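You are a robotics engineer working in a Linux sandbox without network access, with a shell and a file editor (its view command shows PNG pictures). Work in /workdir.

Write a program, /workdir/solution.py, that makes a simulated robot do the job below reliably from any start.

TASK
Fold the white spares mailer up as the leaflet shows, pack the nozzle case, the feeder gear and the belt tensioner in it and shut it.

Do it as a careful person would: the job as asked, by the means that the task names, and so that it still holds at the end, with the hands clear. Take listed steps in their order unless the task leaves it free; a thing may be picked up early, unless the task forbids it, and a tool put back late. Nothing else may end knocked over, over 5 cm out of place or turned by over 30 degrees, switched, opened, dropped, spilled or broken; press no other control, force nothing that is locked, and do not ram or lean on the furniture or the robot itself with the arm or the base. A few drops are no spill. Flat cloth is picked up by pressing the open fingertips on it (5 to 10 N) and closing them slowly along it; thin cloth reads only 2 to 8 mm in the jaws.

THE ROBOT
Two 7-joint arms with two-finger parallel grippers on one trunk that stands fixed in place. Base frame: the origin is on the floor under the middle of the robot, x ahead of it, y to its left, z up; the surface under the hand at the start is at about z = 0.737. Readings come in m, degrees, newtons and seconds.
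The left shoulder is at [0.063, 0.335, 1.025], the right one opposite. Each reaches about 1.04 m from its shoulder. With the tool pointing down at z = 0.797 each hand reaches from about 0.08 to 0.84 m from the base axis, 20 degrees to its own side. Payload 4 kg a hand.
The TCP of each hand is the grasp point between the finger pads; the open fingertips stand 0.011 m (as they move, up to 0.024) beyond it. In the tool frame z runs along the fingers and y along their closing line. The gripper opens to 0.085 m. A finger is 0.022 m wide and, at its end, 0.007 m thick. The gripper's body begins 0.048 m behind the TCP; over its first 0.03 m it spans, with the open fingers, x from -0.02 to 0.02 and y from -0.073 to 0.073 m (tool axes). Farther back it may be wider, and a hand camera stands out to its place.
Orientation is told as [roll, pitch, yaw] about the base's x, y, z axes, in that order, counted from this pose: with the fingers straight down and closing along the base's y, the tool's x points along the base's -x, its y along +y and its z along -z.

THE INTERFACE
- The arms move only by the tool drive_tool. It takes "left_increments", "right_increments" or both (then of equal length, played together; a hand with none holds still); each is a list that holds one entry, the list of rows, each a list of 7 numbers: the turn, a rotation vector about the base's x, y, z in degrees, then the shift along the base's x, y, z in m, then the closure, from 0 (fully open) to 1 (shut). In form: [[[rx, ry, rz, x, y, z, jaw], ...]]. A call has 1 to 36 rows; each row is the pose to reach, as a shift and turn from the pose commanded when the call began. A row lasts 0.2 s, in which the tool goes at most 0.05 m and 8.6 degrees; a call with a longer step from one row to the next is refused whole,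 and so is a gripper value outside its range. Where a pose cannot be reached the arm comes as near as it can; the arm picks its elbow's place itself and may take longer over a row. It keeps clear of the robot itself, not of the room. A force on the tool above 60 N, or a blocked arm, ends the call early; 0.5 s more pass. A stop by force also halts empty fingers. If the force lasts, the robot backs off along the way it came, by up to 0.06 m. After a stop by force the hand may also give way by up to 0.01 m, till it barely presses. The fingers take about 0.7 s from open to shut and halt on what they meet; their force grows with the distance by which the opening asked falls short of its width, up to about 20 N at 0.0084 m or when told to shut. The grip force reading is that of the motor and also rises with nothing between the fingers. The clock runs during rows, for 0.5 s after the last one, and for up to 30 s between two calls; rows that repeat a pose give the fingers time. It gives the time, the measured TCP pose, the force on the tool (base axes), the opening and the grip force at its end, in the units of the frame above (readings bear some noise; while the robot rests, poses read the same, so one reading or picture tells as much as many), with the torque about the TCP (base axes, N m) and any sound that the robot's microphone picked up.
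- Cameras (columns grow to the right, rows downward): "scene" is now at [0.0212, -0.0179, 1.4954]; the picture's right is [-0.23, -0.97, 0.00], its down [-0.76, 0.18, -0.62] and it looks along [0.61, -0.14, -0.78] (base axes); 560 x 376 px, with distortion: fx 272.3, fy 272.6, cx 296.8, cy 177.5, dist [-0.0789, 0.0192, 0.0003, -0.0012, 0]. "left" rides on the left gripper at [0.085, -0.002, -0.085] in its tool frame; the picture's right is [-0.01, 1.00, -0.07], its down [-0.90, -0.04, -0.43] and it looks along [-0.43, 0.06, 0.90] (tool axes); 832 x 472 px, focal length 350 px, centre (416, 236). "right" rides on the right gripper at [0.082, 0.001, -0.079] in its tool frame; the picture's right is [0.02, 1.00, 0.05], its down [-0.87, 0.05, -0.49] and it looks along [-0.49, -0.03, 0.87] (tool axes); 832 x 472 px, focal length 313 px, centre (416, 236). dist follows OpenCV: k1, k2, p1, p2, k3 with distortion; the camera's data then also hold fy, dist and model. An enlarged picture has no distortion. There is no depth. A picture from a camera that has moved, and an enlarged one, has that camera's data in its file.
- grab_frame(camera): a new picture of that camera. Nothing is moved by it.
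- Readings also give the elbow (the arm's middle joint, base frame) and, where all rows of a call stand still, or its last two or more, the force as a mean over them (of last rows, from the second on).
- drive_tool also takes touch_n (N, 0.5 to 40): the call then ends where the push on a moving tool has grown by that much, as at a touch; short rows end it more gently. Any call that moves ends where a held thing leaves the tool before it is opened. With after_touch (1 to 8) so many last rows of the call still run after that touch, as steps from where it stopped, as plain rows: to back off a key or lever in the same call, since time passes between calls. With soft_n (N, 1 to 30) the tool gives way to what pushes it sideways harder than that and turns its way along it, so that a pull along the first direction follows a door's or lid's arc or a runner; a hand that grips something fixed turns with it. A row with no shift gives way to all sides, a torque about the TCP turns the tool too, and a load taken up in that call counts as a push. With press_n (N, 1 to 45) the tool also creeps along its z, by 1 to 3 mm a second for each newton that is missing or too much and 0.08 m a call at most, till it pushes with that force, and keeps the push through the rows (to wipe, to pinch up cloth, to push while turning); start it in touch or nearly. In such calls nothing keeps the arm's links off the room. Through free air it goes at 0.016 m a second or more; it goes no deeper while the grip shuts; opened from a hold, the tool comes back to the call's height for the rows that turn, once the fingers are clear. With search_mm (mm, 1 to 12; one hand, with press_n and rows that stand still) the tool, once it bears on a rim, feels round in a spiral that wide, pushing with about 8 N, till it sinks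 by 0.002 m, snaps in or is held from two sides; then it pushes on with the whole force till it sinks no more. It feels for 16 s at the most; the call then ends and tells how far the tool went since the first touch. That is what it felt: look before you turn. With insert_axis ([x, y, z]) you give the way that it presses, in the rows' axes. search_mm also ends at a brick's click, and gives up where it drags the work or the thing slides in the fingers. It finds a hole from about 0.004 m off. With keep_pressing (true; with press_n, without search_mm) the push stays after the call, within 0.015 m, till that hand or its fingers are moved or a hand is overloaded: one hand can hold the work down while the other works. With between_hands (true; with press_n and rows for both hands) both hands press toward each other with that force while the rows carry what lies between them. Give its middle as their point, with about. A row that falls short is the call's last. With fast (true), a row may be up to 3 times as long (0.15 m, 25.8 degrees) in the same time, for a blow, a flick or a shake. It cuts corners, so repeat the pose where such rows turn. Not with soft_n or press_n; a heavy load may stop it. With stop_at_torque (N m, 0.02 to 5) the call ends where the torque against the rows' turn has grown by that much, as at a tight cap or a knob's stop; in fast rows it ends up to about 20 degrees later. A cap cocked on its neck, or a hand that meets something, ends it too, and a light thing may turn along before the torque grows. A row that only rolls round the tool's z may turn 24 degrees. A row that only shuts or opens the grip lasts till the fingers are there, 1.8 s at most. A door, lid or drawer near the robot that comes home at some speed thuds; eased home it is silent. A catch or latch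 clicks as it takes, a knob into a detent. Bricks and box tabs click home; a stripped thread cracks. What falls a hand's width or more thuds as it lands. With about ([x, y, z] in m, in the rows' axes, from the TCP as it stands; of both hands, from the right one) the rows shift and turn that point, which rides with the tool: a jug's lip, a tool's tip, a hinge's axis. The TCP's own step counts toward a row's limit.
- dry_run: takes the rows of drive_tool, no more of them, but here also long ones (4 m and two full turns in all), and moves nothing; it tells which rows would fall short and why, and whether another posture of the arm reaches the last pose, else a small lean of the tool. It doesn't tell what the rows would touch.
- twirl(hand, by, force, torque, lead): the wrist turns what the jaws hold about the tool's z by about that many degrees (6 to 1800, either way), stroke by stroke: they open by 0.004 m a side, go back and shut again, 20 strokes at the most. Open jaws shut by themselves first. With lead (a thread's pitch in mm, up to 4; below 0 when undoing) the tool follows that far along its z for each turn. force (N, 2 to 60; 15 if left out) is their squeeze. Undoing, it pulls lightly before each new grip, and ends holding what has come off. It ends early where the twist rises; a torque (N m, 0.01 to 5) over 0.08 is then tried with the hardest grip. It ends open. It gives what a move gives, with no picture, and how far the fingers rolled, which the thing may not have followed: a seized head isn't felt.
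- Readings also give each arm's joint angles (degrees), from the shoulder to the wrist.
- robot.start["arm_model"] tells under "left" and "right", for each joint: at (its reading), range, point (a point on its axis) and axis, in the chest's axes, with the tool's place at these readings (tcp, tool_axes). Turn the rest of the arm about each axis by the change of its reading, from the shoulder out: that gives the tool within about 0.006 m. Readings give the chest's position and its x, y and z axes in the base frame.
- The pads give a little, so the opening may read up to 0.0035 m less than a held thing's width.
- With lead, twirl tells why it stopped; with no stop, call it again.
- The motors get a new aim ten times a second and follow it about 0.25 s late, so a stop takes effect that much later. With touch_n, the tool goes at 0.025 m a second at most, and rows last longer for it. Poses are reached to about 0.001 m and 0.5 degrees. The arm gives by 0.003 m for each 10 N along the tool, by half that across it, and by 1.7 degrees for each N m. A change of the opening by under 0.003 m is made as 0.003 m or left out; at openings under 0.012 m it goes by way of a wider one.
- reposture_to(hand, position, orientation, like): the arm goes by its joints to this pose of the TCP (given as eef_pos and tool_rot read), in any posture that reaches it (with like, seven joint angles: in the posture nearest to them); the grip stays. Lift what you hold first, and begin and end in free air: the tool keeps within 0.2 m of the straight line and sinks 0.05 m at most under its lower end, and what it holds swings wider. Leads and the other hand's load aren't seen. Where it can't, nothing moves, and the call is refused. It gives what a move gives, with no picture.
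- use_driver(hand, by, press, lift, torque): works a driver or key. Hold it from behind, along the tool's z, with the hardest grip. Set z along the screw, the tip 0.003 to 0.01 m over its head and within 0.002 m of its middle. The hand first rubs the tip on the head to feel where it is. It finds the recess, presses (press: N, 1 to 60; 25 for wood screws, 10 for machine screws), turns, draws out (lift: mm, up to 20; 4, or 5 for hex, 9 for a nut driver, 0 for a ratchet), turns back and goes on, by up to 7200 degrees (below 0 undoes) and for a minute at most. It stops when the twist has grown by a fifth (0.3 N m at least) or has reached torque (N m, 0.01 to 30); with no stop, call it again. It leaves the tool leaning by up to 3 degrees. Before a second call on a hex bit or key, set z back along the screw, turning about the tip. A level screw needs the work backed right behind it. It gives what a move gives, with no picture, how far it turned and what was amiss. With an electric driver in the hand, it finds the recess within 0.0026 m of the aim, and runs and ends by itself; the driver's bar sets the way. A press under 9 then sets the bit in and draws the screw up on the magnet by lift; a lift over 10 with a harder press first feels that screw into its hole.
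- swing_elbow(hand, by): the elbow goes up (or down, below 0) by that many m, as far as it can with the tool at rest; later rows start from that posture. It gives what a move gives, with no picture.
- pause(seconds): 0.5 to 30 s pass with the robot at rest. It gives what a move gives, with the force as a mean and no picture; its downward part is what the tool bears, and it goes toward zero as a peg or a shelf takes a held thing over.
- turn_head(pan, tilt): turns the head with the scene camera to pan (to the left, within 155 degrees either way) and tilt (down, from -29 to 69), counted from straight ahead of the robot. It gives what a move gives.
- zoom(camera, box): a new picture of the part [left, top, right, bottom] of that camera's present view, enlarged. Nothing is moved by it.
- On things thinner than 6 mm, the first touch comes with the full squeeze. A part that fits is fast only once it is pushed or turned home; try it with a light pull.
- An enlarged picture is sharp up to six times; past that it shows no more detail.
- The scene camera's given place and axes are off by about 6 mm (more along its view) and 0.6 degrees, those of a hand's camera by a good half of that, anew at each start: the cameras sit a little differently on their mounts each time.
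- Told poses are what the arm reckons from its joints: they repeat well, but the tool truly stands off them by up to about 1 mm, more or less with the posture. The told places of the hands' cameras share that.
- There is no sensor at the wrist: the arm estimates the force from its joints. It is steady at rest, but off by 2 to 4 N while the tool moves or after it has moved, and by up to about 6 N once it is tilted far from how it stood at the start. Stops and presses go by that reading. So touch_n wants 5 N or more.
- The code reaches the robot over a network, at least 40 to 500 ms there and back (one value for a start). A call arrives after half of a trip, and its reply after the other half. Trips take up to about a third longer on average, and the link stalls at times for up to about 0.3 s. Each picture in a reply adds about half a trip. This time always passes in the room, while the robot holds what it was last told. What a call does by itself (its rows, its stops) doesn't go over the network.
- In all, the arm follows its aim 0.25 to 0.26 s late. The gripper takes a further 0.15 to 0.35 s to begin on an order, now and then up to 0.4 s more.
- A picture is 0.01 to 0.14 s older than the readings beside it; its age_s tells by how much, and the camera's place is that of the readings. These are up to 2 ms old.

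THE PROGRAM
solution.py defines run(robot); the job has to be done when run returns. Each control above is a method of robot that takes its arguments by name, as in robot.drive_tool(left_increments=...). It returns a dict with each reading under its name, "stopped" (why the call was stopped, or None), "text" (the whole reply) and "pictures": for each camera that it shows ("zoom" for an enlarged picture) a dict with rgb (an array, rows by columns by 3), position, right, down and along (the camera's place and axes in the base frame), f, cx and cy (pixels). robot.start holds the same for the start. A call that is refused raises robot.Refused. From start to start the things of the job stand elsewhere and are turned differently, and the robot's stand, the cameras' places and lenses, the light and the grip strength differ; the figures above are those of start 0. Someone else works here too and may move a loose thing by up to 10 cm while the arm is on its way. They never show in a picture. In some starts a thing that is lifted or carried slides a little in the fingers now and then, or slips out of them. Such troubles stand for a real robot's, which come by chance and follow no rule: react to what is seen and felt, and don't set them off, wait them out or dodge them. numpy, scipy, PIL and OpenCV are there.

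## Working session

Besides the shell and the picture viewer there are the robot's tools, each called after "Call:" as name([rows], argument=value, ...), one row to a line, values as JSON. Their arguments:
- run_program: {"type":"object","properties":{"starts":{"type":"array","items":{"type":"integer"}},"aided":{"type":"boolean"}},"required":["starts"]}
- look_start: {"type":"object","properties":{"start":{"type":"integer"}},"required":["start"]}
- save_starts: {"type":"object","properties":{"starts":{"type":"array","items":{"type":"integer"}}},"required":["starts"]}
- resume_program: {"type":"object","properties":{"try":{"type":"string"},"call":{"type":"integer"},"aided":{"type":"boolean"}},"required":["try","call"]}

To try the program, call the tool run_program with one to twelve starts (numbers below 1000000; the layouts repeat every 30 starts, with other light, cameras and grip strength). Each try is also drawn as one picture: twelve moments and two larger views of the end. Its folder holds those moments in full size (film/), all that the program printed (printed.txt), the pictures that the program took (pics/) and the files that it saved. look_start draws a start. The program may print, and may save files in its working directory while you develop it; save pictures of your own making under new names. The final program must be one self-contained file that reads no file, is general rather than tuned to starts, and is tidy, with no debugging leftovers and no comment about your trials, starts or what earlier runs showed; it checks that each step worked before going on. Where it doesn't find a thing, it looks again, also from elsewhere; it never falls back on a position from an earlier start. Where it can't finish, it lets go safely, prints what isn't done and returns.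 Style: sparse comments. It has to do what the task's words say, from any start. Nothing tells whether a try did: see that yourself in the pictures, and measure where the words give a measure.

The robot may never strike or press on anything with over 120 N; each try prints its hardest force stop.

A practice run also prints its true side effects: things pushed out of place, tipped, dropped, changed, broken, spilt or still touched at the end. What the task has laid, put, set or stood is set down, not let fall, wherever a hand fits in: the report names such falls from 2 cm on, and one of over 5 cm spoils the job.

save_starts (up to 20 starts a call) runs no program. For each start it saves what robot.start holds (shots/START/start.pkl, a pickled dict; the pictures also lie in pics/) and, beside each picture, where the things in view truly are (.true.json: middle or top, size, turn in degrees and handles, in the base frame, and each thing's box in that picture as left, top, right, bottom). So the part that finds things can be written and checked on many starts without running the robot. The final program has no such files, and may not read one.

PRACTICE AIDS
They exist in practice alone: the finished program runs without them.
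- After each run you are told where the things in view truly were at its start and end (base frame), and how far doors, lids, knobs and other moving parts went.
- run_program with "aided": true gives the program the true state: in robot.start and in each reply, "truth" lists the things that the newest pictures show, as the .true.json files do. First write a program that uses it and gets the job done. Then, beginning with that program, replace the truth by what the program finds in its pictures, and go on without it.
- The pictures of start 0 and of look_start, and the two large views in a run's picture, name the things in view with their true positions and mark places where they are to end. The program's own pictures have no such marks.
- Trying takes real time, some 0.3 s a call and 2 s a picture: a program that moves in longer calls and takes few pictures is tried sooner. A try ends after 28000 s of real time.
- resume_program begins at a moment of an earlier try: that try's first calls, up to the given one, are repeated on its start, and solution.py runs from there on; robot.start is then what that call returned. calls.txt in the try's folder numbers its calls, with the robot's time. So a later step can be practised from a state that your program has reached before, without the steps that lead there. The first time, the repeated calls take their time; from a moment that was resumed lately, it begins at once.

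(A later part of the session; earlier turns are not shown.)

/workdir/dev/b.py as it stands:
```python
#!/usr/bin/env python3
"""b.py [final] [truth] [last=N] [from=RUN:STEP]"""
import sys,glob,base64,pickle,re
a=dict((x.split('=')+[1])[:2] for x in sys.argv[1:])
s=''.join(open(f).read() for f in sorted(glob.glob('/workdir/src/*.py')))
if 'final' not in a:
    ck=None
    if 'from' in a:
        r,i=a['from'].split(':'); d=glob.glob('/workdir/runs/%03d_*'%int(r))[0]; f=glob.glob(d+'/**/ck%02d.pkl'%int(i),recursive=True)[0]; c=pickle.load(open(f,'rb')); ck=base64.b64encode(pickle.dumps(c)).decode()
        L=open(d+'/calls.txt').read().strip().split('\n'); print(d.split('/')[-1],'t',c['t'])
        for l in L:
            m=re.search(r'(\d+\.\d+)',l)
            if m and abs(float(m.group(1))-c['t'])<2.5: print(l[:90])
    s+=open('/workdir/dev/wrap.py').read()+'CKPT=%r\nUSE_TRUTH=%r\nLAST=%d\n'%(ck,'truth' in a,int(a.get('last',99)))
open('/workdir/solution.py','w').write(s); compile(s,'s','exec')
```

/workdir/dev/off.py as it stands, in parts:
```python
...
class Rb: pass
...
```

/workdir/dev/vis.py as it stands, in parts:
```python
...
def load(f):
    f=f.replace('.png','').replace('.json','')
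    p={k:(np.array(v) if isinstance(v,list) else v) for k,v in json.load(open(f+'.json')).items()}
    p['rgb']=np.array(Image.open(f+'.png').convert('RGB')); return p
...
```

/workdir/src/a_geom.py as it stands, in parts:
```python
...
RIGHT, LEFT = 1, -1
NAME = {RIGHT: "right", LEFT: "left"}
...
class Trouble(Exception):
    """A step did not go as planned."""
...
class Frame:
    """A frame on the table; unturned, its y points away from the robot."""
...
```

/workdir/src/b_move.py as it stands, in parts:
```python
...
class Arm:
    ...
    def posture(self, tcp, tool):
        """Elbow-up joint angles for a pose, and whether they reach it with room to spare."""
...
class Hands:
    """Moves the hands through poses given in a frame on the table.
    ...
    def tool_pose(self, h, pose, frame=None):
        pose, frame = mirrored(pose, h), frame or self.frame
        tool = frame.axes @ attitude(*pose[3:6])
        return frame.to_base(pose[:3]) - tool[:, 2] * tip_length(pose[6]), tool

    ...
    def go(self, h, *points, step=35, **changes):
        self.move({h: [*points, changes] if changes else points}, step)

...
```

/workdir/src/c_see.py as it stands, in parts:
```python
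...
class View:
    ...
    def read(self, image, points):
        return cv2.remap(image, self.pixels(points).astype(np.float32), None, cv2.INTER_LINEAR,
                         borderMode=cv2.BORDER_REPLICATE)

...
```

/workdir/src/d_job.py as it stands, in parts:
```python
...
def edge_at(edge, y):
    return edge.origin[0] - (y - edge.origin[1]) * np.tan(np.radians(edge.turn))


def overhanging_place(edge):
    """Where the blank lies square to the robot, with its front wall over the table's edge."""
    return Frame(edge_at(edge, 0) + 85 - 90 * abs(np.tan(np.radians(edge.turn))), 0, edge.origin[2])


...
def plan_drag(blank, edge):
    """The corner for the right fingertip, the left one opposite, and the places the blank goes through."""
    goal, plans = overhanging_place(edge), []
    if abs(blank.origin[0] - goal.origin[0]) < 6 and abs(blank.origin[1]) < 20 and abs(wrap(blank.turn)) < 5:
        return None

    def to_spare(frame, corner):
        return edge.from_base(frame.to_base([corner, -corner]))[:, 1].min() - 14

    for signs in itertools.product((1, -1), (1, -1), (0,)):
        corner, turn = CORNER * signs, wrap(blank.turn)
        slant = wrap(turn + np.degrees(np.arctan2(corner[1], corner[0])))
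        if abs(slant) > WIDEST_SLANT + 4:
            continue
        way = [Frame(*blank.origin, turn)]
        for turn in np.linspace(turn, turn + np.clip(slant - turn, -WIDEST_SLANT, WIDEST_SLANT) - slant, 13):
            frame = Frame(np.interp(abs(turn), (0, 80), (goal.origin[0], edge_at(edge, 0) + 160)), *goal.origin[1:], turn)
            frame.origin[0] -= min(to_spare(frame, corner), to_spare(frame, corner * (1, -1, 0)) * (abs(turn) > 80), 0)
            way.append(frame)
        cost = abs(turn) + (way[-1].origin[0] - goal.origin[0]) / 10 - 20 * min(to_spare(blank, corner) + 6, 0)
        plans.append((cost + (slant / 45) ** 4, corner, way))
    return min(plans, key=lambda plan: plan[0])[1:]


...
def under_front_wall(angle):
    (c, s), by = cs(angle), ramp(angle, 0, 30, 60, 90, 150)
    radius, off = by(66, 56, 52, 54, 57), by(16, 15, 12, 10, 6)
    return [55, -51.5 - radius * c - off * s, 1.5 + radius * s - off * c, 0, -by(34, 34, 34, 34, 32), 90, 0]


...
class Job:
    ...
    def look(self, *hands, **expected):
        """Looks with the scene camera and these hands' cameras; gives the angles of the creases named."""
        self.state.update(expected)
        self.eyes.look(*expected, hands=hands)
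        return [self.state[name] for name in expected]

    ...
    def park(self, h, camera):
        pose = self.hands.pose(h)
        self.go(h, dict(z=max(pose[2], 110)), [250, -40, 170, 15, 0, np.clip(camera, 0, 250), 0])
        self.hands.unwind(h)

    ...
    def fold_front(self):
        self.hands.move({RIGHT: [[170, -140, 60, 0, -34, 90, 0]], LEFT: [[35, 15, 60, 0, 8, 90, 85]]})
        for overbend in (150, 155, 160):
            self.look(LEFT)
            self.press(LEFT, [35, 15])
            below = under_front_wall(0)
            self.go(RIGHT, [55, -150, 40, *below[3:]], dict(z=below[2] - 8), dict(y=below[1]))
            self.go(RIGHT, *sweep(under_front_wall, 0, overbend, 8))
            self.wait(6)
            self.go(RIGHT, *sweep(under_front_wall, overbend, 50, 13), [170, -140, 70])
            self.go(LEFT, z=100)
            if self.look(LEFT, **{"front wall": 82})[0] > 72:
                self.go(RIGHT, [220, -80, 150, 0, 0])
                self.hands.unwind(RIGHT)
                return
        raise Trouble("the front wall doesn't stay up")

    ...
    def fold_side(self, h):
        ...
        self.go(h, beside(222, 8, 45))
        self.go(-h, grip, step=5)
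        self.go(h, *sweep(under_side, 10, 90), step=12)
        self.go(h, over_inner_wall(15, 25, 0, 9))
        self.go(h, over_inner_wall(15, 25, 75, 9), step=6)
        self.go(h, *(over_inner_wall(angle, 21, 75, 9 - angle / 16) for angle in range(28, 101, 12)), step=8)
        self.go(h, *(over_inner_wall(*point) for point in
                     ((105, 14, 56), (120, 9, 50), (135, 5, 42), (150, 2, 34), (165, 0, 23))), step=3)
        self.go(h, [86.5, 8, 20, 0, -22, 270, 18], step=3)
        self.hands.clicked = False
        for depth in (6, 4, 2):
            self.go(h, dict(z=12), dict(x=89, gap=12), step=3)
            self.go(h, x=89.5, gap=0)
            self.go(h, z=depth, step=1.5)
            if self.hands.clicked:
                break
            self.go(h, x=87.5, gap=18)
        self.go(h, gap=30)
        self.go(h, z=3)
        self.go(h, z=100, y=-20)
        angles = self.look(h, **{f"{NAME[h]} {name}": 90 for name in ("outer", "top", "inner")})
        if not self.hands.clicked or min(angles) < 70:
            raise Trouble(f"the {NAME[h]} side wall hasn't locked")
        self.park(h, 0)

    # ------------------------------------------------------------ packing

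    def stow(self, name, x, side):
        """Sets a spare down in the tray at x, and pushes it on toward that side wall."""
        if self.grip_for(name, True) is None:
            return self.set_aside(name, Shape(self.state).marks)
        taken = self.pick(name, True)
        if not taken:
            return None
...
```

```bash
cd /workdir && cat dev/geo.py; cat dev/off.py; cat dev/mont.py
```

```text
import numpy as np,pickle,sys,cv2
sys.path.insert(0,'/workdir/dev')
from base0 import *
from scipy.spatial import ConvexHull
def rect(x0,x1,y0,y1): return [(x0,y0),(x1,y0),(x1,y1),(x0,y1)]
PAN={'base':(None,None,None,rect(-93,93,-51.5,51.5)),
 'fw':('base',(0,-51.5),(0,-1),rect(-90,90,-119.5,-51.5)),
 'bw':('base',(0,51.5),(0,1),rect(-90,90,51.5,120.5)),
 'lid':('bw',(0,120.5),(0,1),rect(-82.3,82.3,120.5,219)),
 'tuck':('lid',(0,219),(0,1),[(-77,219),(77,219),(77,260),(71,275),(55,281.5),(-55,281.5),(-71,275),(-77,260)])}
for n,s in(('l',-1),('r',1)):
    m=lambda P,t=1:[(s*x,t*y) for x,y in P]
    E=[(90,54.5),(132,54.5),(136,58.5),(136,101.5),(112,116),(90,117.5)]
    PAN[n+'fe']=('fw',(s*90,0),(s,0),m(E,-1)); PAN[n+'be']=('bw',(s*90,0),(s,0),m(E))
    PAN[n+'ow']=('base',(s*93,0),(s,0),m(rect(93,162,-52.5,52.5))); PAN[n+'wt']=(n+'ow',(s*162,0),(s,0),m(rect(162,169,-50,50)))
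    PAN[n+'iw']=(n+'wt',(s*169,0),(s,0),m([(169,-48.6),(234.4,-45.5),(237.5,-9),(237.5,9),(234.4,45.5),(169,48.6)]))
    PAN[n+'lw']=('lid',(s*82.3,0),(s,0),m([(82.3,123),(110,137),(130,157),(141,178),(141,191.5),(82.3,212.5)]))
def poses(A):
    T={}
    for n,(p,piv,o,_) in PAN.items():
        if p is None: T[n]=(np.eye(3),np.array([0,0,1.5])); continue
        R=rot(np.cross([*o,0],[0,0,1]),A.get(n,0)); c=np.array([*piv,0.]); Rp,tp=T[p]; T[n]=(Rp@R,tp+Rp@(c-R@c))
    return T
def on(A,n,x,y,z=0): R,t=poses(A)[n]; return t+R@np.array([x,y,z],float)
def samples(P,d=4):
    P=np.array(P,np.float32); g=np.mgrid[P[:,0].min():P[:,0].max():d*1.5,P[:,1].min():P[:,1].max():d*1.5].reshape(2,-1).T
    S=[p for p in g if cv2.pointPolygonTest(P,(float(p[0]),float(p[1])),False)>0]
    for a,b in zip(P,np.roll(P,-1,0)): S+=list(np.linspace(a,b,int(np.linalg.norm(a-b)/d)+2))
    return np.c_[S,np.zeros(len(S))]
SMP={n:samples(v[3]) for n,v in PAN.items()}
def tipz(w): return 24-56.89+np.sqrt(57.15**2-(w/2-5.48)**2)
_c={}
def grip(w):
    w=round(w)
    if w in _c: return _c[w]
    t=tipz(w); h=w/2; f=w/85; G={}
    ex=lambda L,s:np.array([(sx*x,s*y,z) for x,y,z in L for sx in(-1,1)],float)
    for n,s in(('+',1),('-',-1)):
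        G['fing'+n]=ex([(11,h,t),(11,h+5,t),(11,h+12.5,t-7),(11,h+12.5,t-37),(11,h,t-38)],s)
        G['foll'+n]=ex([(11,h+7,t-7),(11,h+12.5,t-7),(14,h+30,t-46),(14,h+7,t-52)],s)
        G['link'+n]=ex([(14,h+30,t-44),(18,h+7,t-46),(14,62+13*f,-60+24*f),(14,62+8*f,-92),(19,8,-82)],s)
    G['body']=ex([(20,38,-48),(20,42,-82),(37,42,-98)],1); G['body']=np.r_[G['body'],G['body']*[1,-1,1]]
    a=np.linspace(0,6.283,13)[:-1]; cyl=lambda r,z0,z1:np.array([(r*np.cos(u),r*np.sin(u),z) for u in a for z in(z0,z1)])
    box=lambda x0,x1,y,z0,z1:np.array([(x,v,z) for x in(x0,x1) for v in(-y,y) for z in(z0,z1)],float)
    G['cyl']=cyl(39,-95,-140); G['wrist']=cyl(46,-140,-350)
    G['box']=box(-54,-30,20,-83,-120); G['cam']=box(63,100,22,-76,-118); G['vis']=box(0,78,46,-115,-170)
    out={}
    for n,P in G.items():
        H=ConvexHull(P); pts=[P]
        for sx in H.simplices:
            for i in range(3): a_,b_=P[sx[i]],P[sx[i-1]]; pts.append(np.linspace(a_,b_,int(np.linalg.norm(a_-b_)/14)+2))
        out[n]=(P,np.unique(np.round(H.equations,4),axis=0),np.unique(np.round(np.vstack(pts)),axis=0))
    _c[w]=out; return out
def ori(cam,lean=0,toward=0):
    a=np.radians(toward); c=np.radians(cam)
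    return rot([-np.sin(a),np.cos(a),0],lean)@frame([0,0,-1],[np.cos(c),np.sin(c),0])
def tcp(tip,Q,w): return np.array(tip,float)-Q[:,2]*tipz(w)
def clear(A,tip,Q,w,skip=()):
    "sorted list of (distance, part, panel)"
    T=poses(A); p=tcp(tip,Q,w); G=grip(w); out=[]
    for n,(R,t) in T.items():
        S=(SMP[n]@R.T+t-p)@Q
        for g,(P,E,_) in G.items():
            if n in skip and g[:4] in('fing',): continue
            out.append(((S@E[:,:3].T+E[:,3]).max(1).min()-1.5,g,n))
    for g,(P,E,_) in G.items():
        if not('base' in skip and g[:4]=='fing'): out.append(((P@Q.T+p)[:,2].min(),g,'table'))
    return sorted(out)
def between(a,b):
    best=(999,'','')
    for (t1,Q1,w1),(t2,Q2,w2),sw in((a,b,0),(b,a,1)):
        for g,(_,_,S) in grip(w1).items():
            S=(S@Q1.T+tcp(t1,Q1,w1)-tcp(t2,Q2,w2))@Q2
            for k,(_,E,_) in grip(w2).items():
                d=(S@E[:,:3].T+E[:,3]).max(1).min()
                if d<best[0]: best=(d,*((k,g) if sw else(g,k)))
    return best
ST=pickle.load(open('/workdir/shots/21/start.pkl','rb')); ARM={h:Arm(ST,h) for h in('left','right')}
MC=rot([0,0,1],-90)
def reach(h,tip,Q,w,x=0.62,q=None):
    q,e=ARM[h].ik(np.array([x,0,.74])+MC@tcp(tip,Q,w)/1000,MC@Q,q); return q,e*1000
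def report(tag,A,left=None,right=None,skip=(),n=3):
    s=tag
    for h,v in(('left',left),('right',right)):
        if v is None: continue
        q,e=reach(h,*v); c=clear(A,*v,skip); seen=set(); L=[]
        for d,g,p in c:
            if p not in seen: seen.add(p); L.append('%s/%s %.0f'%(g,p,d))
        s+=' | %s j4 %d j6 %d j7 %d%s: '%(h[0].upper(),q[3],q[5],q[6],' FAIL%.0f'%e if e>1 else '')+', '.join(L[:n])
    if left and right: s+=' | LR %.0f %s/%s'%between(left,right)
    print(s)
def draw(A,hands,views=((0,0),(90,0),(0,90)),sc=0.7,size=(380,300)):
    ims=[]
    for az,el in views:
        V=rot([1,0,0],el)@rot([0,0,1],-az); im=np.full((size[1],size[0],3),255,np.uint8); L=[]
        for n,(R,t) in poses(A).items(): L.append(((np.c_[PAN[n][3],np.zeros(len(PAN[n][3]))]@R.T+t)@V.T,(230,220,180)))
        for (tip,Q,w),c in zip(hands,((120,120,255),(255,120,120))):
            for g,(P,_,_) in grip(w).items(): L.append(((P@Q.T+tcp(tip,Q,w))@V.T,c))
        for P,c in sorted(L,key=lambda v:-v[0][:,1].mean()):
            u=cv2.convexHull(np.c_[size[0]/2+sc*P[:,0],size[1]*(.9 if el<45 else .6)-sc*P[:,2]].astype(np.int32)); cv2.fillConvexPoly(im,u,c); cv2.polylines(im,[u],True,(0,0,0))
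        ims.append(im)
    return np.hstack(ims)
exec(open('/workdir/dev/base1.py').read())
def hv(v,s): v=mirror(v,s); return (v[:3],att(*v[3:6]),v[6])
def rep(tag,A,r=None,l=None,**k): report(tag,A,left=None if l is None else hv(l,-1),right=None if r is None else hv(r,1),**k)
import json,pickle,sys,time,os,glob
from PIL import Image
for f in('a_geom','b_move','c_see'): exec(open(f'/workdir/src/{f}.py').read())
np.set_printoptions(suppress=True,linewidth=200,precision=2)
def state0(): return {'x':620,'y':0,'z':737,'turn':0,**{n:0 for n in PANELS},**{(c,i):0 for c in CAMERAS for i in range(6)}}
class Rb: pass
def shot(s):
    r=Rb(); r.start=pickle.load(open(f'/workdir/shots/{s}/start.pkl','rb')); H=Hands(r,Frame(500,0,737)); st=state0(); T={}
    for c in CAMERAS:
        for t in json.load(open(f'/workdir/shots/{s}/pics/000_{c}.true.json'))['things']: T[t['name'].replace('white spares mailer','').strip()]=t
    return st,{c:View(c,r.start['pictures'][c],H.bodies(),st) for c in CAMERAS},T
def overlay(v,st,reach=2,k=1):
    im=cv2.resize(v.rgb.astype(np.uint8),None,fx=k,fy=k); sh=Shape(st); i,f,seen=v.edges(sh,reach)
    for p,ok in zip(v.pixels(sh.marks[i]),f): cv2.circle(im,tuple(int(round(x*16)) for x in (p+.5)*k-.5),20,(0,255,0) if ok else(255,0,0),-1,cv2.LINE_AA,4)
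    return im
def sheet(ims,cols,out='/workdir/dev/m.png'):
    h=max(i.shape[0] for i in ims); w=max(i.shape[1] for i in ims); W=np.zeros((h*-(-len(ims)//cols),w*cols,3),np.uint8)
    for k,i in enumerate(ims): W[k//cols*h:k//cols*h+i.shape[0],k%cols*w:k%cols*w+i.shape[1]]=i
    Image.fromarray(W).save(out)
import sys
from PIL import Image, ImageDraw
def mont(files,out,cols=2,scale=1.0):
    ims=[Image.open(f).convert('RGB') for f in files]
    if scale!=1: ims=[i.resize((int(i.width*scale),int(i.height*scale)),Image.LANCZOS) for i in ims]
    w=max(i.width for i in ims);h=max(i.height for i in ims)
    W=Image.new('RGB',(w*cols,h*((len(ims)+cols-1)//cols)))
    for k,i in enumerate(ims):
        ImageDraw.Draw(i).text((3,3),'/'.join(files[k].split('/')[-3::2]),fill=(255,255,0))
        W.paste(i,((k%cols)*w,(k//cols)*h))
    W.save(out)
if __name__=='__main__':
    mont(sys.argv[4:],sys.argv[1],int(sys.argv[2]),float(sys.argv[3]))
```

```bash
cd /workdir && python3 - <<'E'
import re
s=open('dev/b.py').read()
s=s.replace("r,i=a['from'].split(':'); d=glob.glob('/workdir/runs/%03d_*'%int(r))[0];","r,i=a['from'].split(':'); r,_,st=r.partition('_'); d=glob.glob('/workdir/runs/%03d_start%s'%(int(r),st or '*'))[0];")
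open('dev/b.py','w').write(s)
E
for s in 29 2; do f=$(find runs/036_start$s -name trace.txt); grep -n "edge" $f | head -3;  sed -n '/== 3/,$p' $f | cut -c1-420 | head -4; done
cat > /tmp/t6.py <<'E'
exec(open('/workdir/dev/off.py').read()); exec(open('/workdir/src/d_job.py').read())
r=Rb(); r.start=pickle.load(open('/workdir/shots/29/start.pkl','rb'))
H=Hands(r,Frame(500,0,737)); print(H.arms[1].points, H.arms[1].limits.T)
for x in (470,495,520,610):
    H.frame=Frame(x,0,745); print(x)
    for p in ([100,-140,60,0,-20,90,0],[55,-150,40,0,-34,90,0],[55,-150,-22,0,-34,90,0],[55,-135,20,0,-34,90,0],[55,-135,-22,0,-34,90,0],*[under_front_wall(a) for a in(0,15,30,60,90,150)]):
        q,ok=H.arms[1].posture(*H.tool_pose(1,p)); tcp,tool=H.tool_pose(1,p); print('  ',np.round(p),np.round(q),ok,np.round(tcp-310*tool[:,2]))
E
python3 /tmp/t6.py; cat dev/edges.json | head -c 1500
```

```text
21:  z 736.1 [0.736, 0.739] edge 417 -6.8
62:== 2 bring the blank to the table's edge
== 3 fold up the front wall
t122 drive fold_front:1004 R 165,-125,57 w0 F-0,1,-2 J145,22,-10,-58 L 58,27,63 w68 F0,2,-1 J78,-6,59,-26 | -0,-0,2 y0 t0  ['right hand out of reach, approached as far as the arm can: row 4 (row 4: joint 4 at its end (1 is at the shoulder); short by 0.005 m and 2.0 degrees)']
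!! Trouble('a move ended early: out of reach')
t124 drive give_up:1213 R 165,-125,57 w30 F-1,1,-1 J145,22,-10,-58 | -0,-0,2 y0 t0 
21:  z 743.2 [0.744, 0.747] edge 452 -13.0
62:== 2 bring the blank to the table's edge
== 3 fold up the front wall
t140 drive fold_front:1004 R 166,-129,57 w0 F-0,1,1 J145,23,-13,-59 L 35,15,60 w85 F-1,-1,2 J70,-5,65,-29 | -0,-0,2 y-0 t0  ['right hand out of reach, approached as far as the arm can: row 5 (row 5: joint 4 at its end (1 is at the shoulder); short by 0.013 m and 6.0 degrees)']
!! Trouble('a move ended early: out of reach')
t141 drive give_up:1213 R 166,-130,58 w30 F-1,1,1 J145,23,-13,-59 | -0,-0,2 y-0 t0 
[[  59.87 -330.01  896.6 ]
 [  63.27 -334.21 1025.  ]
 [ 160.57 -264.02 1198.  ]
 [ 256.08 -184.03 1367.5 ]
 [ 432.27 -287.14 1324.6 ]
 [ 520.67 -341.85 1304.5 ]
 [ 520.97 -341.75 1137.1 ]] [[-175. -126. -175.    2. -175. -117. -175.]
 [ 175.  126.  175.  145.  175.  117.  175.]]
470
   [ 100 -140   60    0  -20   90    0] [ 81.  25.  33. 137.  13.   9. -65.] True [ 216. -100. 1119.]
   [  55 -150   40    0  -34   90    0] [110.  43.  50. 138. -12.  -1. -61.] True [ 133.  -55. 1062.]
   [  55 -150  -22    0  -34   90    0] [101.  52.  37. 138. -24. -13. -55.] True [ 133.  -55. 1000.]
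   [  55 -135   20    0  -34   90    0] [104.  46.  45. 138. -18.  -6. -54.] True [ 148.  -55. 1042.]
   [  55 -135  -22    0  -34   90    0] [ 98.  52.  36. 137. -24. -14. -53.] True [ 148.  -55. 1000.]
   [  55. -118.  -14.    0.  -34.   90.    0.] [ 95.  50.  36. 136. -23. -13. -49.] True [ 166.  -55. 1007.]
   [  55. -114.    2.    0.  -34.   90.    0.] [ 96.  48.  39. 136. -22. -10. -49.] True [ 169.  -55. 1024.]
   [  55. -107.   17.    0.  -34.   90.    0.] [ 97.  46.  42. 136. -20.  -8. -49.] True [ 176.  -55. 1038.]
   [ 55. -88.  41.   0. -34.  90.   0.] [ 96.  42.  46. 134. -14.  -4. -49.] True [ 195.  -55. 1062.]
   [ 55. -62.  56.   0. -34.  90.   0.] [ 93.  40.  47. 132. -10.  -1. -48.] True [ 222.  -55. 1077.]
   [ 55.  -5.  35.   0. -32.  90.   0.] [ 77.  42.  38. 125.  -9.  -1. -42.] True [ 288.  -55. 1063.]
495
   [ 100 -140   60    0  -20   90    0] [ 75.  26.  30. 134.  12.  10. -61.] True [ 241. -100. 1119.]
   [  55 -150   40    0  -34   90    0] [105.  43.  49. 137. -13.  -2. -55.] True [ 158.  -55. 1062.]
   [  55 -150  -22    0  -34   90    0] [ 96.  52.  35. 137. -24. -14. -51.] True [ 158.  -55. 1000.]
   [  55 -135   20    0  -34   90    0] [ 98.  45.  43. 136. -19.  -7. -49.] True [ 173.  -55. 1042.]
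   [  55 -135  -22    0  -34   90    0] [ 92.  52.  35. 136. -24. -14. -48.] True [ 173.  -55. 1000.]
   [  55. -118.  -14.    0.  -34.   90.    0.] [ 90.  50.  35. 135. -23. -14. -46.] True [ 191.  -55. 1007.]
   [  55. -114.    2.    0.  -34.   90.    0.] [ 91.  48.  38. 135. -22. -11. -45.] True [ 194.  -55. 1024.]
   [  55. -107.   17.    0.  -34.   90.    0.] [ 92.  46.  41. 134. -20.  -8. -45.] True [ 201.  -55. 1038.]
   [ 55. -88.  41.   0. -34.  90.   0.] [ 91.  42.  44. 132. -14.  -4. -45.] True [ 220.  -55. 1062.]
   [ 55. -62.  56.   0. -34.  90.   0.] [ 88.  40.  45. 129. -10.  -1. -46.] True [ 247.  -55. 1077.]
   [ 55.  -5.  35.   0. -32.  90.   0.] [ 73.  42.  36. 122.  -8.  -0. -41.] True [ 313.  -55. 1063.]
520
   [ 100 -140   60    0  -20   90    0] [ 69.  27.  27. 131.  12.  11. -57.] True [ 266. -100. 1119.]
   [  55 -150   40    0  -34   90    0] [ 99.  43.  47. 135. -14.  -3. -51.] True [ 183.  -55. 1062.]
   [  55 -150  -22    0  -34   90    0] [ 90.  51.  34. 135. -24. -15. -47.] True [ 183.  -55. 1000.]
   [  55 -135   20    0  -34   90    0] [ 93.  45.  41. 134. -19.  -7. -46.] True [ 198.  -55. 1042.]
   [  55 -135  -22    0  -34   90    0] [ 87.  51.  33. 134. -23. -15. -45.] True [ 198.  -55. 1000.]
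   [  55. -118.  -14.    0.  -34.   90.    0.] [ 85.  50.  34. 133. -22. -14. -42.] True [ 216.  -55. 1007.]
   [  55. -114.    2.    0.  -34.   90.    0.] [ 86.  47.  37. 132. -21. -11. -42.] True [ 219.  -55. 1024.]
   [  55. -107.   17.    0.  -34.   90.    0.] [ 87.  45.  39. 132. -19.  -8. -42.] True [ 226.  -55. 1038.]
   [ 55. -88.  41.   0. -34.  90.   0.] [ 86.  42.  42. 130. -14.  -4. -43.] True [ 245.  -55. 1062.]
   [ 55. -62.  56.   0. -34.  90.   0.] [ 83.  41.  43. 126.  -9.  -1. -44.] True [ 272.  -55. 1077.]
   [ 55.  -5.  35.   0. -32.  90.   0.] [ 68.  43.  34. 118.  -6.   1. -41.] True [ 338.  -55. 1063.]
610
   [ 100 -140   60    0  -20   90    0] [ 50.  31.  18. 119.  11.  15. -47.] True [ 356. -100. 1119.]
   [  55 -150   40    0  -34   90    0] [ 81.  43.  40. 126. -12.  -3. -41.] True [ 273.  -55. 1062.]
   [  55 -150  -22    0  -34   90    0] [ 74.  51.  31. 126. -20. -13. -37.] True [ 273.  -55. 1000.]
   [  55 -135   20    0  -34   90    0] [ 76.  45.  37. 125. -15.  -6. -38.] True [ 288.  -55. 1042.]
   [  55 -135  -22    0  -34   90    0] [ 72.  51.  31. 125. -20. -13. -36.] True [ 288.  -55. 1000.]
   [  55. -118.  -14.    0.  -34.   90.    0.] [ 70.  50.  31. 123. -18. -10. -35.] True [ 306.  -55. 1007.]
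   [  55. -114.    2.    0.  -34.   90.    0.] [ 71.  48.  33. 122. -16.  -8. -36.] True [ 309.  -55. 1024.]
   [  55. -107.   17.    0.  -34.   90.    0.] [ 71.  46.  35. 121. -14.  -5. -37.] True [ 316.  -55. 1038.]
   [ 55. -88.  41.   0. -34.  90.   0.] [ 70.  44.  36. 119.  -8.  -1. -39.] True [ 335.  -55. 1062.]
   [ 55. -62.  56.   0. -34.  90.   0.] [ 66.  42.  35. 115.  -2.   3. -42.] True [ 362.  -55. 1077.]
   [ 55.  -5.  35.   0. -32.  90.   0.] [ 54.  46.  27. 105.   2.   7. -42.] True [ 428.  -55. 1063.]
{"0": [0.44, 9.0], "1": [0.455, 2.0], "2": [0.455, 13.5], "3": [0.473, -14.5], "4": [0.449, 2.5], "5": [0.455, -7.5], "6": [0.485, 13.0], "7": [0.455, 6.5], "8": [0.428, -8.5], "9": [0.494, -8.5], "10": [0.521, 13.0], "11": [0.413, -10.0], "12": [0.491, -2.5], "13": [0.431, -0.5], "14": [0.416, 9.5], "15": [0.494, -15.0], "16": [0.428, -10.5], "17": [0.431, 8.0], "18": [0.458, 9.0], "19": [0.479, -9.5], "20": [0.476, 7.5], "21": [0.494, 6.0], "22": [0.41, -3.0], "23": [0.446, 4.5], "24": [0.395, -1.0], "25": [0.434, -3.0], "26": [0.518, -2.0], "27": [0.482, 12.5], "28": [0.437, -12.5], "29": [0.407, 6.5]}
```

```bash
cd /workdir && python3 - <<'E'
s=open('src/d_job.py').read()
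s=s.replace("{RIGHT: [[170, -140, 60, 0, -34, 90, 0]]","{RIGHT: [[130, -110, 70, 0, -10, 90, 0]]")
s=s.replace("self.go(RIGHT, [55, -150, 40, *below[3:]], dict","self.go(RIGHT, [55, -138, 25, *below[3:]], dict")
s=s.replace("overbend, 50, 13), [170, -140, 70])","overbend, 50, 13), [55, -105, 90], [150, -105, 110, 0, -10])")
old=s[s.index("        self.go(h, [86.5, 8, 20, 0, -22, 270, 18], step=3)"):s.index("    # ------------------------------------------------------------ packing")]
new='''        self.hands.clicked = False
        for depth in (65, 62, 59):
            self.go(h, [87, -8, 27, 0, -3, 270, 17], dict(x=89.5, gap=0), step=3)
            self.go(h, dict(gap=30), dict(z=92), [88, 0, 92, 0, -3, 270, 0], z=78)
            self.go(h, z=depth, step=1.5)
            self.go(h, z=92)
            if self.hands.clicked:
                break
            self.go(h, dict(x=80, y=-8, gap=45), z=27)
        self.go(h, z=110, y=-20)
        self.state.update({f"{NAME[h]} {name}": 90 for name in ("top", "inner")})
        if not self.hands.clicked or self.look(h, **{NAME[h] + " outer": 90})[0] < 80:
            raise Trouble(f"the {NAME[h]} side wall hasn't locked")
        self.park(h, 0)

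'''
s=s.replace(old,new)
open('src/d_job.py','w').write(s)
E
python3 dev/b.py truth
```

```text
(no output)
```

Call:
run_program(starts=[24,26,29], aided=true)

```text
start 24: the program ran to its end; ended at 176 s after 99 calls; force stops 0; side effects: none; picture: runs/037_start24/film.png
truly, at the start (base frame, m): white spares mailer middle [0.68, 0.064, 0.738], turned 118.0 degrees; nozzle case middle [0.714, -0.276, 0.745], turned 57.0 degrees; white spares mailer inside top [0.676, 0.062, 0.739], turned 118.0 degrees; feeder gear middle [0.546, 0.347, 0.744], turned -109.0 degrees; belt tensioner middle [0.637, -0.234, 0.745], turned -100.0 degrees; white spares mailer left lid wing middle [0.581, -0.111, 0.738], turned to 0.0 degrees (shut 90.0, open 0.0); white spares mailer right inner wall middle [0.584, 0.242, 0.738], turned to -0.0 degrees (shut 90.0, open 0.0); white spares mailer right wall top middle [0.601, 0.21, 0.738], turned to -0.0 degrees (shut 90.0, open 0.0); white spares mailer tuck flap middle [0.459, -0.055, 0.738], turned to -0.0 degrees (shut 90.0, open 0.0); white spares mailer right back ear middle [0.552, 0.123, 0.738], turned to 0.0 degrees (shut 90.0, open 0.0); white spares mailer right outer wall middle [0.619, 0.177, 0.738], turned to -0.0 degrees (shut 90.0, open 0.0); white spares mailer right lid wing middle [0.479, 0.078, 0.738], turned to 0.0 degrees (shut 90.0, open 0.0); white spares mailer lid middle [0.53, -0.017, 0.738], turned to -0.0 degrees (shut 90.0, open 0.0); white spares mailer left back ear middle [0.659, -0.075, 0.738], turned to 0.0 degrees (shut 90.0, open 0.0); white spares mailer right front ear middle [0.701, 0.203, 0.738], turned to -0.0 degrees (shut 90.0, open 0.0); white spares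 mailer back wall middle [0.604, 0.023, 0.738], turned to -0.0 degrees (shut 90.0, open 0.0)
truly, at the end (base frame, m): white spares mailer middle [0.5, -0.001, 0.738], turned -92.0 degrees; nozzle case middle [0.718, -0.344, 0.745], turned 56.0 degrees; white spares mailer inside top [0.504, -0.002, 0.739], turned -92.0 degrees; feeder gear middle [0.546, 0.347, 0.744], turned -109.0 degrees; belt tensioner middle [0.594, -0.373, 0.745], turned -100.0 degrees; white spares mailer right back ear middle [0.581, -0.117, 0.738], turned to 0.0 degrees (shut 90.0, open 0.0); white spares mailer left front ear middle [0.42, 0.114, 0.738], turned to 0.0 degrees (shut 90.0, open 0.0); white spares mailer right wall top middle [0.495, -0.167, 0.738], turned to 0.0 degrees (shut 90.0, open 0.0); white spares mailer right outer wall middle [0.496, -0.129, 0.738], turned to -0.0 degrees (shut 90.0, open 0.0); white spares mailer left wall top middle [0.506, 0.164, 0.738], turned to 0.0 degrees (shut 90.0, open 0.0); white spares mailer left outer wall middle [0.505, 0.127, 0.738], turned to -0.0 degrees (shut 90.0, open 0.0); white spares mailer right inner wall middle [0.493, -0.204, 0.738], turned to 0.0 degrees (shut 90.0, open 0.0); white spares mailer left inner wall middle [0.507, 0.201, 0.738], turned to 0.0 degrees (shut 90.0, open 0.0); white spares mailer right lid wing middle [0.666, -0.114, 0.738], turned to 0.0 degrees (shut 90.0, open 0.0); white spares mailer back wall middle [0.586, -0.004, 0.738], turned to -0.0 degrees (shut 90.0, open 0.0); white spares mailer front wall middle [0.415, 0.002, 0.738], turned to -0.0 degrees (shut 90.0, open 0.0)
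truly, parts that move: white spares mailer left lid wing turns from 90 (shut) to 0 (open) degrees: 0 at the start, 0 to 0 on the way, 0 at the end; white spares mailer right inner wall turns from 90 (shut) to 0 (open) degrees: -0 at the start, -0 to -0 on the way, 0 at the end; white spares mailer right wall top turns from 90 (shut) to 0 (open) degrees: -0 at the start, -0 to -0 on the way, 0 at the end; white spares mailer tuck flap turns from 90 (shut) to 0 (open) degrees: -0 at the start, -0 to -0 on the way, -0 at the end; white spares mailer right back ear turns from 90 (shut) to 0 (open) degrees: 0 at the start, 0 to 0 on the way, 0 at the end; white spares mailer right outer wall turns from 90 (shut) to 0 (open) degrees: -0 at the start, -0 to -0 on the way, -0 at the end; white spares mailer right lid wing turns from 90 (shut) to 0 (open) degrees: 0 at the start, 0 to 0 on the way, 0 at the end; white spares mailer lid turns from 90 (shut) to 0 (open) degrees: -0 at the start, -0 to -0 on the way, 0 at the end
step 2 t165 Trouble("the blank doesn't come to the table's edge")
Stopped: the blank doesn't come to the table's edge. Not done: bring the blank to the table's edge; fold up the front wall; fold up the back wall; fold in the right ears; fold in the left ears; lock the left side wall; lock the right side wall; pack the spares; fold the tuck flap; fold in the right wing; fold in the left wing; shut the lid.
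t175 Fmax 10

start 26: the program ran to its end; ended at 439 s after 206 calls; force stops 0; side effects: none; picture: runs/037_start26/film.png
truly, at the start (base frame, m): white spares mailer middle [0.701, -0.011, 0.735], turned 76.0 degrees; nozzle case middle [0.641, 0.293, 0.741], turned 11.0 degrees; white spares mailer inside top [0.697, -0.01, 0.736], turned 76.0 degrees; feeder gear middle [0.563, -0.337, 0.741], turned 119.0 degrees; belt tensioner middle [0.659, -0.307, 0.741], turned 65.0 degrees; white spares mailer tuck flap middle [0.457, 0.05, 0.735], turned to -0.0 degrees (shut 90.0, open 0.0); white spares mailer left inner wall middle [0.652, -0.207, 0.735], turned to -0.0 degrees (shut 90.0, open 0.0); white spares mailer left lid wing middle [0.51, -0.074, 0.735], turned to 0.0 degrees (shut 90.0, open 0.0); white spares mailer right lid wing middle [0.562, 0.135, 0.735], turned to 0.0 degrees (shut 90.0, open 0.0); white spares mailer left back ear middle [0.592, -0.099, 0.735], turned to 0.0 degrees (shut 90.0, open 0.0); white spares mailer left wall top middle [0.661, -0.172, 0.735], turned to -0.0 degrees (shut 90.0, open 0.0); white spares mailer lid middle [0.536, 0.031, 0.735], turned to -0.0 degrees (shut 90.0, open 0.0); white spares mailer left outer wall middle [0.67, -0.135, 0.735], turned to -0.0 degrees (shut 90.0, open 0.0); white spares mailer right back ear middle [0.646, 0.119, 0.735], turned to 0.0 degrees (shut 90.0, open 0.0); white spares mailer back wall middle [0.617, 0.01, 0.735], turned to -0.0 degrees (shut 90.0, open 0.0); white spares mailer left front ear middle [0.756, -0.14, 0.735], turned to -0.0 degrees (shut 90.0, open 0.0)
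truly, at the end (base frame, m): white spares mailer middle [0.589, -0.001, 0.735], turned -90.0 degrees; nozzle case middle [0.597, 0.345, 0.741], turned 11.0 degrees; white spares mailer inside top [0.593, -0.001, 0.736], turned -90.0 degrees; feeder gear middle [0.563, -0.337, 0.741], turned 119.0 degrees; belt tensioner middle [0.69, -0.344, 0.741], turned 65.0 degrees; white spares mailer tuck flap middle [0.673, 0.0, 0.932], turned to 1.2 degrees (shut 90.0, open 0.0); white spares mailer left lid wing middle [0.66, 0.107, 0.851], turned to -0.4 degrees (shut 90.0, open 0.0); white spares mailer lid middle [0.66, 0.0, 0.852], turned to 0.6 degrees (shut 90.0, open 0.0); white spares mailer right lid wing middle [0.661, -0.108, 0.851], turned to 0.4 degrees (shut 90.0, open 0.0); white spares mailer left inner wall middle [0.588, 0.145, 0.795], turned to 57.2 degrees (shut 90.0, open 0.0); white spares mailer left front ear middle [0.555, 0.089, 0.77], turned to 90.7 degrees (shut 90.0, open 0.0); white spares mailer right front ear middle [0.557, -0.091, 0.77], turned to 89.5 degrees (shut 90.0, open 0.0); white spares mailer left back ear middle [0.623, 0.09, 0.771], turned to 88.6 degrees (shut 90.0, open 0.0); white spares mailer front wall middle [0.533, -0.001, 0.769], turned to 82.7 degrees (shut 90.0, open 0.0); white spares mailer right back ear middle [0.625, -0.09, 0.771], turned to 90.1 degrees (shut 90.0, open 0.0); white spares mailer left wall top middle [0.588, 0.159, 0.762], turned to 39.4 degrees (shut 90.0, open 0.0)
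truly, parts that move: white spares mailer tuck flap turns from 90 (shut) to 0 (open) degrees: -0 at the start, -0 to 1.4 on the way, 1.2 at the end; white spares mailer left inner wall turns from 90 (shut) to 0 (open) degrees: -0 at the start, -0 to 111.5 on the way, 57.2 at the end; white spares mailer left lid wing turns from 90 (shut) to 0 (open) degrees: 0 at the start, -0.4 to 0 on the way, -0.4 at the end; white spares mailer right lid wing turns from 90 (shut) to 0 (open) degrees: 0 at the start, -1.2 to 13 on the way, 0.4 at the end; white spares mailer left back ear turns from 90 (shut) to 0 (open) degrees: 0 at the start, -19.7 to 155.2 on the way, 88.6 at the end; white spares mailer left wall top turns from 90 (shut) to 0 (open) degrees: -0 at the start, -0.4 to 71 on the way, 39.4 at the end; white spares mailer lid turns from 90 (shut) to 0 (open) degrees: -0 at the start, -0 to 13.5 on the way, 0.6 at the end; white spares mailer left outer wall turns from 90 (shut) to 0 (open) degrees: -0 at the start, -0 to 90.4 on the way, 20.8 at the end
step 7 t431 Trouble("the left side wall hasn't locked")
Stopped: the left side wall hasn't locked. Not done: lock the left side wall; lock the right side wall; pack the spares; fold the tuck flap; fold in the right wing; fold in the left wing; shut the lid.
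t439 Fmax 49

start 29: the program ran to its end; ended at 462 s after 211 calls; force stops 0; side effects: none; picture: runs/037_start29/film.png
truly, at the start (base frame, m): white spares mailer middle [0.61, -0.132, 0.738], turned -69.0 degrees; nozzle case middle [0.695, 0.182, 0.744], turned 80.0 degrees; white spares mailer inside top [0.614, -0.13, 0.739], turned -69.0 degrees; feeder gear middle [0.703, -0.411, 0.745], turned 31.0 degrees; belt tensioner middle [0.487, -0.321, 0.744], turned 66.0 degrees; white spares mailer right front ear middle [0.571, -0.267, 0.738], turned to -0.0 degrees (shut 90.0, open 0.0); white spares mailer right wall top middle [0.669, -0.287, 0.738], turned to -0.0 degrees (shut 90.0, open 0.0); white spares mailer right outer wall middle [0.656, -0.251, 0.738], turned to -0.0 degrees (shut 90.0, open 0.0); white spares mailer right inner wall middle [0.683, -0.321, 0.738], turned to -0.0 degrees (shut 90.0, open 0.0); white spares mailer front wall middle [0.53, -0.163, 0.738], turned to 0.0 degrees (shut 90.0, open 0.0); white spares mailer left front ear middle [0.49, -0.057, 0.738], turned to -0.0 degrees (shut 90.0, open 0.0); white spares mailer left inner wall middle [0.537, 0.057, 0.738], turned to -0.0 degrees (shut 90.0, open 0.0); white spares mailer left wall top middle [0.55, 0.023, 0.738], turned to -0.0 degrees (shut 90.0, open 0.0); white spares mailer left outer wall middle [0.564, -0.012, 0.738], turned to -0.0 degrees (shut 90.0, open 0.0); white spares mailer right back ear middle [0.729, -0.207, 0.738], turned to 0.0 degrees (shut 90.0, open 0.0); white spares mailer back wall middle [0.69, -0.101, 0.738], turned to -0.0 degrees (shut 90.0, open 0.0)
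truly, at the end (base frame, m): white spares mailer middle [0.537, -0.001, 0.738], turned -90.0 degrees; nozzle case middle [0.601, 0.345, 0.744], turned 80.0 degrees; white spares mailer inside top [0.541, -0.001, 0.739], turned -90.0 degrees; feeder gear middle [0.703, -0.411, 0.745], turned 31.0 degrees; belt tensioner middle [0.531, -0.359, 0.744], turned 67.0 degrees; white spares mailer tuck flap middle [0.63, -0.001, 0.933], turned to 1.0 degrees (shut 90.0, open 0.0); white spares mailer left lid wing middle [0.614, 0.106, 0.853], turned to -0.2 degrees (shut 90.0, open 0.0); white spares mailer lid middle [0.614, -0.001, 0.854], turned to 0.1 degrees (shut 90.0, open 0.0); white spares mailer right lid wing middle [0.612, -0.108, 0.853], turned to 1.3 degrees (shut 90.0, open 0.0); white spares mailer left inner wall middle [0.538, 0.152, 0.792], turned to 58.4 degrees (shut 90.0, open 0.0); white spares mailer left front ear middle [0.505, 0.09, 0.773], turned to 87.9 degrees (shut 90.0, open 0.0); white spares mailer right front ear middle [0.504, -0.091, 0.773], turned to 88.6 degrees (shut 90.0, open 0.0); white spares mailer left back ear middle [0.574, 0.089, 0.775], turned to 89.3 degrees (shut 90.0, open 0.0); white spares mailer front wall middle [0.481, 0.0, 0.772], turned to 83.0 degrees (shut 90.0, open 0.0); white spares mailer right back ear middle [0.573, -0.091, 0.775], turned to 88.3 degrees (shut 90.0, open 0.0); white spares mailer back wall middle [0.596, -0.001, 0.771], turned to 77.8 degrees (shut 90.0, open 0.0)
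truly, parts that move: white spares mailer right front ear turns from 90 (shut) to 0 (open) degrees: -0 at the start, -12.4 to 152 on the way, 88.6 at the end; white spares mailer right wall top turns from 90 (shut) to 0 (open) degrees: -0 at the start, -0 to 1.4 on the way, 1.2 at the end; white spares mailer right outer wall turns from 90 (shut) to 0 (open) degrees: -0 at the start, -0 to 6.4 on the way, 0 at the end; white spares mailer right inner wall turns from 90 (shut) to 0 (open) degrees: -0 at the start, -0 to 0.2 on the way, 0.2 at the end; white spares mailer front wall turns from 90 (shut) to 0 (open) degrees: 0 at the start, 0 to 141 on the way, 83 at the end; white spares mailer left front ear turns from 90 (shut) to 0 (open) degrees: -0 at the start, -12.4 to 150 on the way, 87.9 at the end; white spares mailer left inner wall turns from 90 (shut) to 0 (open) degrees: -0 at the start, -0 to 112.4 on the way, 58.4 at the end; white spares mailer left wall top turns from 90 (shut) to 0 (open) degrees: -0 at the start, -0.4 to 68 on the way, 37.6 at the end
step 7 t452 Trouble("the left side wall hasn't locked")
Stopped: the left side wall hasn't locked. Not done: lock the left side wall; lock the right side wall; pack the spares; fold the tuck flap; fold in the right wing; fold in the left wing; shut the lid.
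t462 Fmax 26
```

```bash
cd /workdir && cat > dev/tr.sh <<'E'
#!/bin/bash
# tr.sh RUN START STEP [cols]
f=$(find /workdir/runs/$(printf %03d $1)_start$2 -name trace.txt); awk -v s="$3" '/^== /{p=($2==s)} p' $f | sed -e 's/ drive / /; s/ J[-0-9,]*//g' | cut -c1-${4:-170}
E
chmod +x dev/tr.sh; dev/tr.sh 37 26 7 | sed -n '14,26p'; dev/tr.sh 37 29 7 | sed -n '14,26p'; dev/tr.sh 37 24 2 | grep -v pause | tail -32; grep edge $(find runs/037_start24 -name trace.txt) | head -1
```

```text
t390 fold_side:1094 L 122,-9,108 w76 F-1,-1,2 | 0,1,2 y-0 t0  li=6 lt=7
t394 fold_side:1095 L 77,-8,56 w76 F-1,-1,1 | 0,1,2 y-0 t0  li=24 lt=71
t398 fold_side:1096 L 84,-8,28 w22 F-0,1,3 | -1,0,2 y-0 t0  li=92
t399 fold_side:1100 L 89,-8,27 w9 F-2,-0,4 | 1,-0,2 y-0 t0  li=112 lt=69
t402 fold_side:1101 L 87,-0,78 w0 F-1,0,1 | 0,0,2 y-0 t0  li=69 lo=51 lt=46
t404 fold_side:1102 L 85,-0,74 w0 F0,-3,16 | 0,1,2 y-0 t0  lbe=93 li=71
t405 fold_side:1103 L 88,0,91 w0 F-1,-1,-0 | 0,0,2 y-0 t0  lbe=89 li=62 lt=41
t406 fold_side:1106 L 58,-7,60 w52 F16,-6,46 | -1,1,2 y-0 t0  bw=92 lbe=155 li=93 lo=77 lt=21
t408 fold_side:1100 L 86,-8,31 w72 F2,0,8 | -4,-2,2 y1 t0  bw=84 lbe=77 li=81 lo=38 lt=40
t411 fold_side:1101 L 91,-6,33 w37 F-2,-2,5 | 0,0,2 y1 t0  lbe=87 li=68 lt=54 STOP stopped in row 1 (left hand): the held thing left the tool; the comman
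t412 fold_side:1101 L 86,-0,79 w36 F1,-1,0 | -1,0,2 y-0 t0  lbe=89 li=53 lo=48 lt=36 STOP stopped in row 5 (left hand): the held thing left the tool; the comman
t413 fold_side:1101 L 88,0,78 w37 F-0,-1,0 | -1,0,2 y-0 t0 
t416 fold_side:1102 L 88,-0,62 w38 F0,-1,1 | -1,0,2 y-0 t0  bw=81 li=64 lo=39 lt=41
t405 fold_side:1094 L 122,-8,109 w76 F-1,3,3 | 1,-1,2 y1 t0 
t409 fold_side:1095 L 76,-8,57 w76 F1,0,4 | 0,-1,2 y1 t0  li=26 lt=68
t413 fold_side:1096 L 83,-8,28 w24 F0,2,2 | 0,-2,2 y1 t0  li=94
t414 fold_side:1100 L 89,-8,27 w9 F-0,3,-0 | 1,-1,2 y1 t0  li=112
t416 fold_side:1101 L 87,-1,79 w0 F1,1,2 | 1,-2,2 y1 t0  lbe=88 lfe=88 li=72 lo=49 lt=44
t419 fold_side:1102 L 84,-0,74 w0 F1,-1,16 | 1,-1,2 y1 t0  lbe=94 li=73 lo=51
t420 fold_side:1103 L 87,-0,93 w0 F1,1,-1 | 0,-2,2 y1 t0  lbe=90 li=63 lt=40
t421 fold_side:1106 L 71,-6,40 w87 F9,2,19 | -2,-2,2 y1 t0  bw=85 lbe=134 li=78 lo=69 lt=37
t423 fold_side:1100 L 83,-6,38 w87 F5,2,20 | -2,-2,2 y1 t0  bw=81 lbe=103 li=76 lo=59 lt=40
t431 fold_side:1101 L 87,-0,78 w24 F0,2,2 | 1,-1,2 y1 t0  lbe=89 li=68 lo=41 lt=44 STOP stopped in row 5 (left hand): the held thing left the tool; the comman
t432 fold_side:1101 L 90,-0,79 w9 F-1,1,3 | 1,-1,2 y1 t0  lo=38 lt=46
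t434 fold_side:1102 L 92,-0,69 w9 F-5,-2,13 | 2,-1,2 y1 t0  lbe=91 lo=31 lt=57
t435 fold_side:1103 L 89,-0,93 w6 F-1,-1,2 | 1,-1,2 y1 t0  li=58 lo=43 lt=43
t129 square_up:971 R 153,5,50 w0 F0,-1,0 L 152,-137,49 w0 F0,-0,0 | -0,-58,3 y-3 t0 
  look t129 #7 ok 201/12 err -0.5,-0.1,0.4
t131 square_up:964 R 155,6,50 w0 F-1,-1,-1 L 154,-122,49 w0 F2,-0,2 | -0,-58,3 y-3 t0 
  look t131 #8 ok 203/12 err -0.6,-0.1,0.4
t136 square_up:969 R 147,-1,1 w0 F4,-0,5 L 145,-130,1 w0 F-1,4,5 | 2,-59,3 y-2 t0 
t137 square_up:971 R 152,5,50 w0 F1,1,-1 L 152,-138,50 w0 F1,-0,-1 | 1,-59,3 y-2 t0 
  look t137 #9 ok 196/11 err -0.7,-0.0,-0.0
t138 square_up:964 R 156,7,49 w0 F-1,0,-0 L 153,-124,50 w0 F0,-1,1 | 1,-59,3 y-2 t0 
  look t138 #10 ok 203/11 err -0.5,-0.0,-0.0
t143 square_up:969 R 148,-0,1 w0 F3,-1,6 L 144,-130,0 w0 F-1,2,7 | 2,-59,3 y-2 t0 
t144 square_up:971 R 152,5,50 w0 F-0,0,-0 L 152,-138,49 w0 F1,-0,-0 | 2,-59,3 y-2 t0 
  look t144 #11 ok 197/11 err -0.8,0.9,-0.0
t145 square_up:964 R 156,6,50 w0 F-1,1,-1 L 152,-125,50 w0 F1,0,0 | 2,-59,3 y-2 t0 
  look t145 #12 ok 203/11 err -0.5,0.9,0.0
t150 square_up:969 R 147,-1,1 w0 F3,-2,7 L 145,-129,0 w0 F0,4,7 | 2,-60,3 y-2 t0 
t151 square_up:971 R 152,5,50 w0 F-2,-2,-1 L 152,-137,50 w0 F1,-1,1 | 1,-60,3 y-2 t0 
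  look t151 #13 ok 197/10 err -0.1,0.1,0.1
t152 square_up:964 R 156,7,50 w0 F-2,-1,-1 L 153,-125,49 w0 F1,-1,-0 | 1,-60,3 y-2 t0 
  look t152 #14 ok 206/11 err 0.0,0.1,0.1
t157 square_up:969 R 147,-0,1 w0 F4,-2,8 L 144,-129,0 w0 F-2,4,7 | 1,-60,3 y-2 t0 
t158 square_up:971 R 153,5,50 w0 F-0,-0,-0 L 152,-138,50 w0 F-0,0,0 | 1,-60,3 y-2 t0 
  look t158 #15 ok 197/10 err -0.3,0.2,0.1
t159 square_up:964 R 155,6,50 w0 F-1,0,-0 L 153,-126,49 w0 F1,-1,0 | 1,-60,3 y-2 t0 
  look t159 #16 ok 205/12 err -0.1,0.2,0.1
t164 square_up:969 R 147,-0,1 w0 F3,-1,6 L 145,-129,1 w0 F-0,4,6 | 1,-60,3 y-2 t0 
t165 square_up:971 R 152,5,50 w0 F1,0,0 L 152,-137,50 w0 F-0,-0,-1 | 1,-60,3 y-2 t0 
  look t165 #17 ok 200/11 err -0.2,0.1,0.1
!! Trouble("the blank doesn't come to the table's edge")
t167 give_up:1211 R 149,70,50 w30 F1,0,0 | 0,0,3 y-0 t0 
t170 give_up:1212 R 149,70,260 w30 F-1,-0,-2 | 0,0,3 y-0 t0 
t172 give_up:1211 L 150,-82,50 w30 F0,-0,-0 | 0,0,3 y-0 t0 
t175 give_up:1212 L 150,-82,260 w30 F1,-0,0 | 0,0,3 y-0 t0 
  z 734.8 [0.736, 0.739] edge 409 0.5
```

```bash
cd /workdir && python3 - <<'E'
s=open('src/d_job.py').read()
s=s.replace("edge_at(edge, 0) + 85 - 90","edge_at(edge, 0) + 82 - 90").replace("goal.origin[0]) < 6 and","goal.origin[0]) < 11 and")
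old=s[s.index("        self.hands.clicked = False\n"):s.index("        self.state.update({f\"{NAME[h]} {name}\": 90 for name in (\"top\"")]
new='''        self.go(h, [86.5, 8, 20, 0, -22, 270, 18], step=3)
        self.hands.clicked = False
        for depth in (-3, -8, -13):  # the palm bears on the wall's top and presses the tab into its slot
            self.go(h, dict(z=13), dict(x=89, gap=12), dict(x=89.5, gap=0), step=3)
            self.go(h, z=6, step=1.5)
            self.go(h, gap=16)
            self.go(h, z=depth, step=1.5)
            if self.hands.clicked:
                break
        self.go(h, x=88, gap=30)
        self.go(h, dict(z=40), z=100, y=-20)
'''
s=s.replace(old,new)
open('src/d_job.py','w').write(s)
E
python3 dev/b.py truth from=37_29:7
```

```text
037_start29 t 371.3
170 369.8 s pause
171 370.0 s grab_frame
172 371.3 s pause
173 371.5 s grab_frame
174 371.8 s zoom
```

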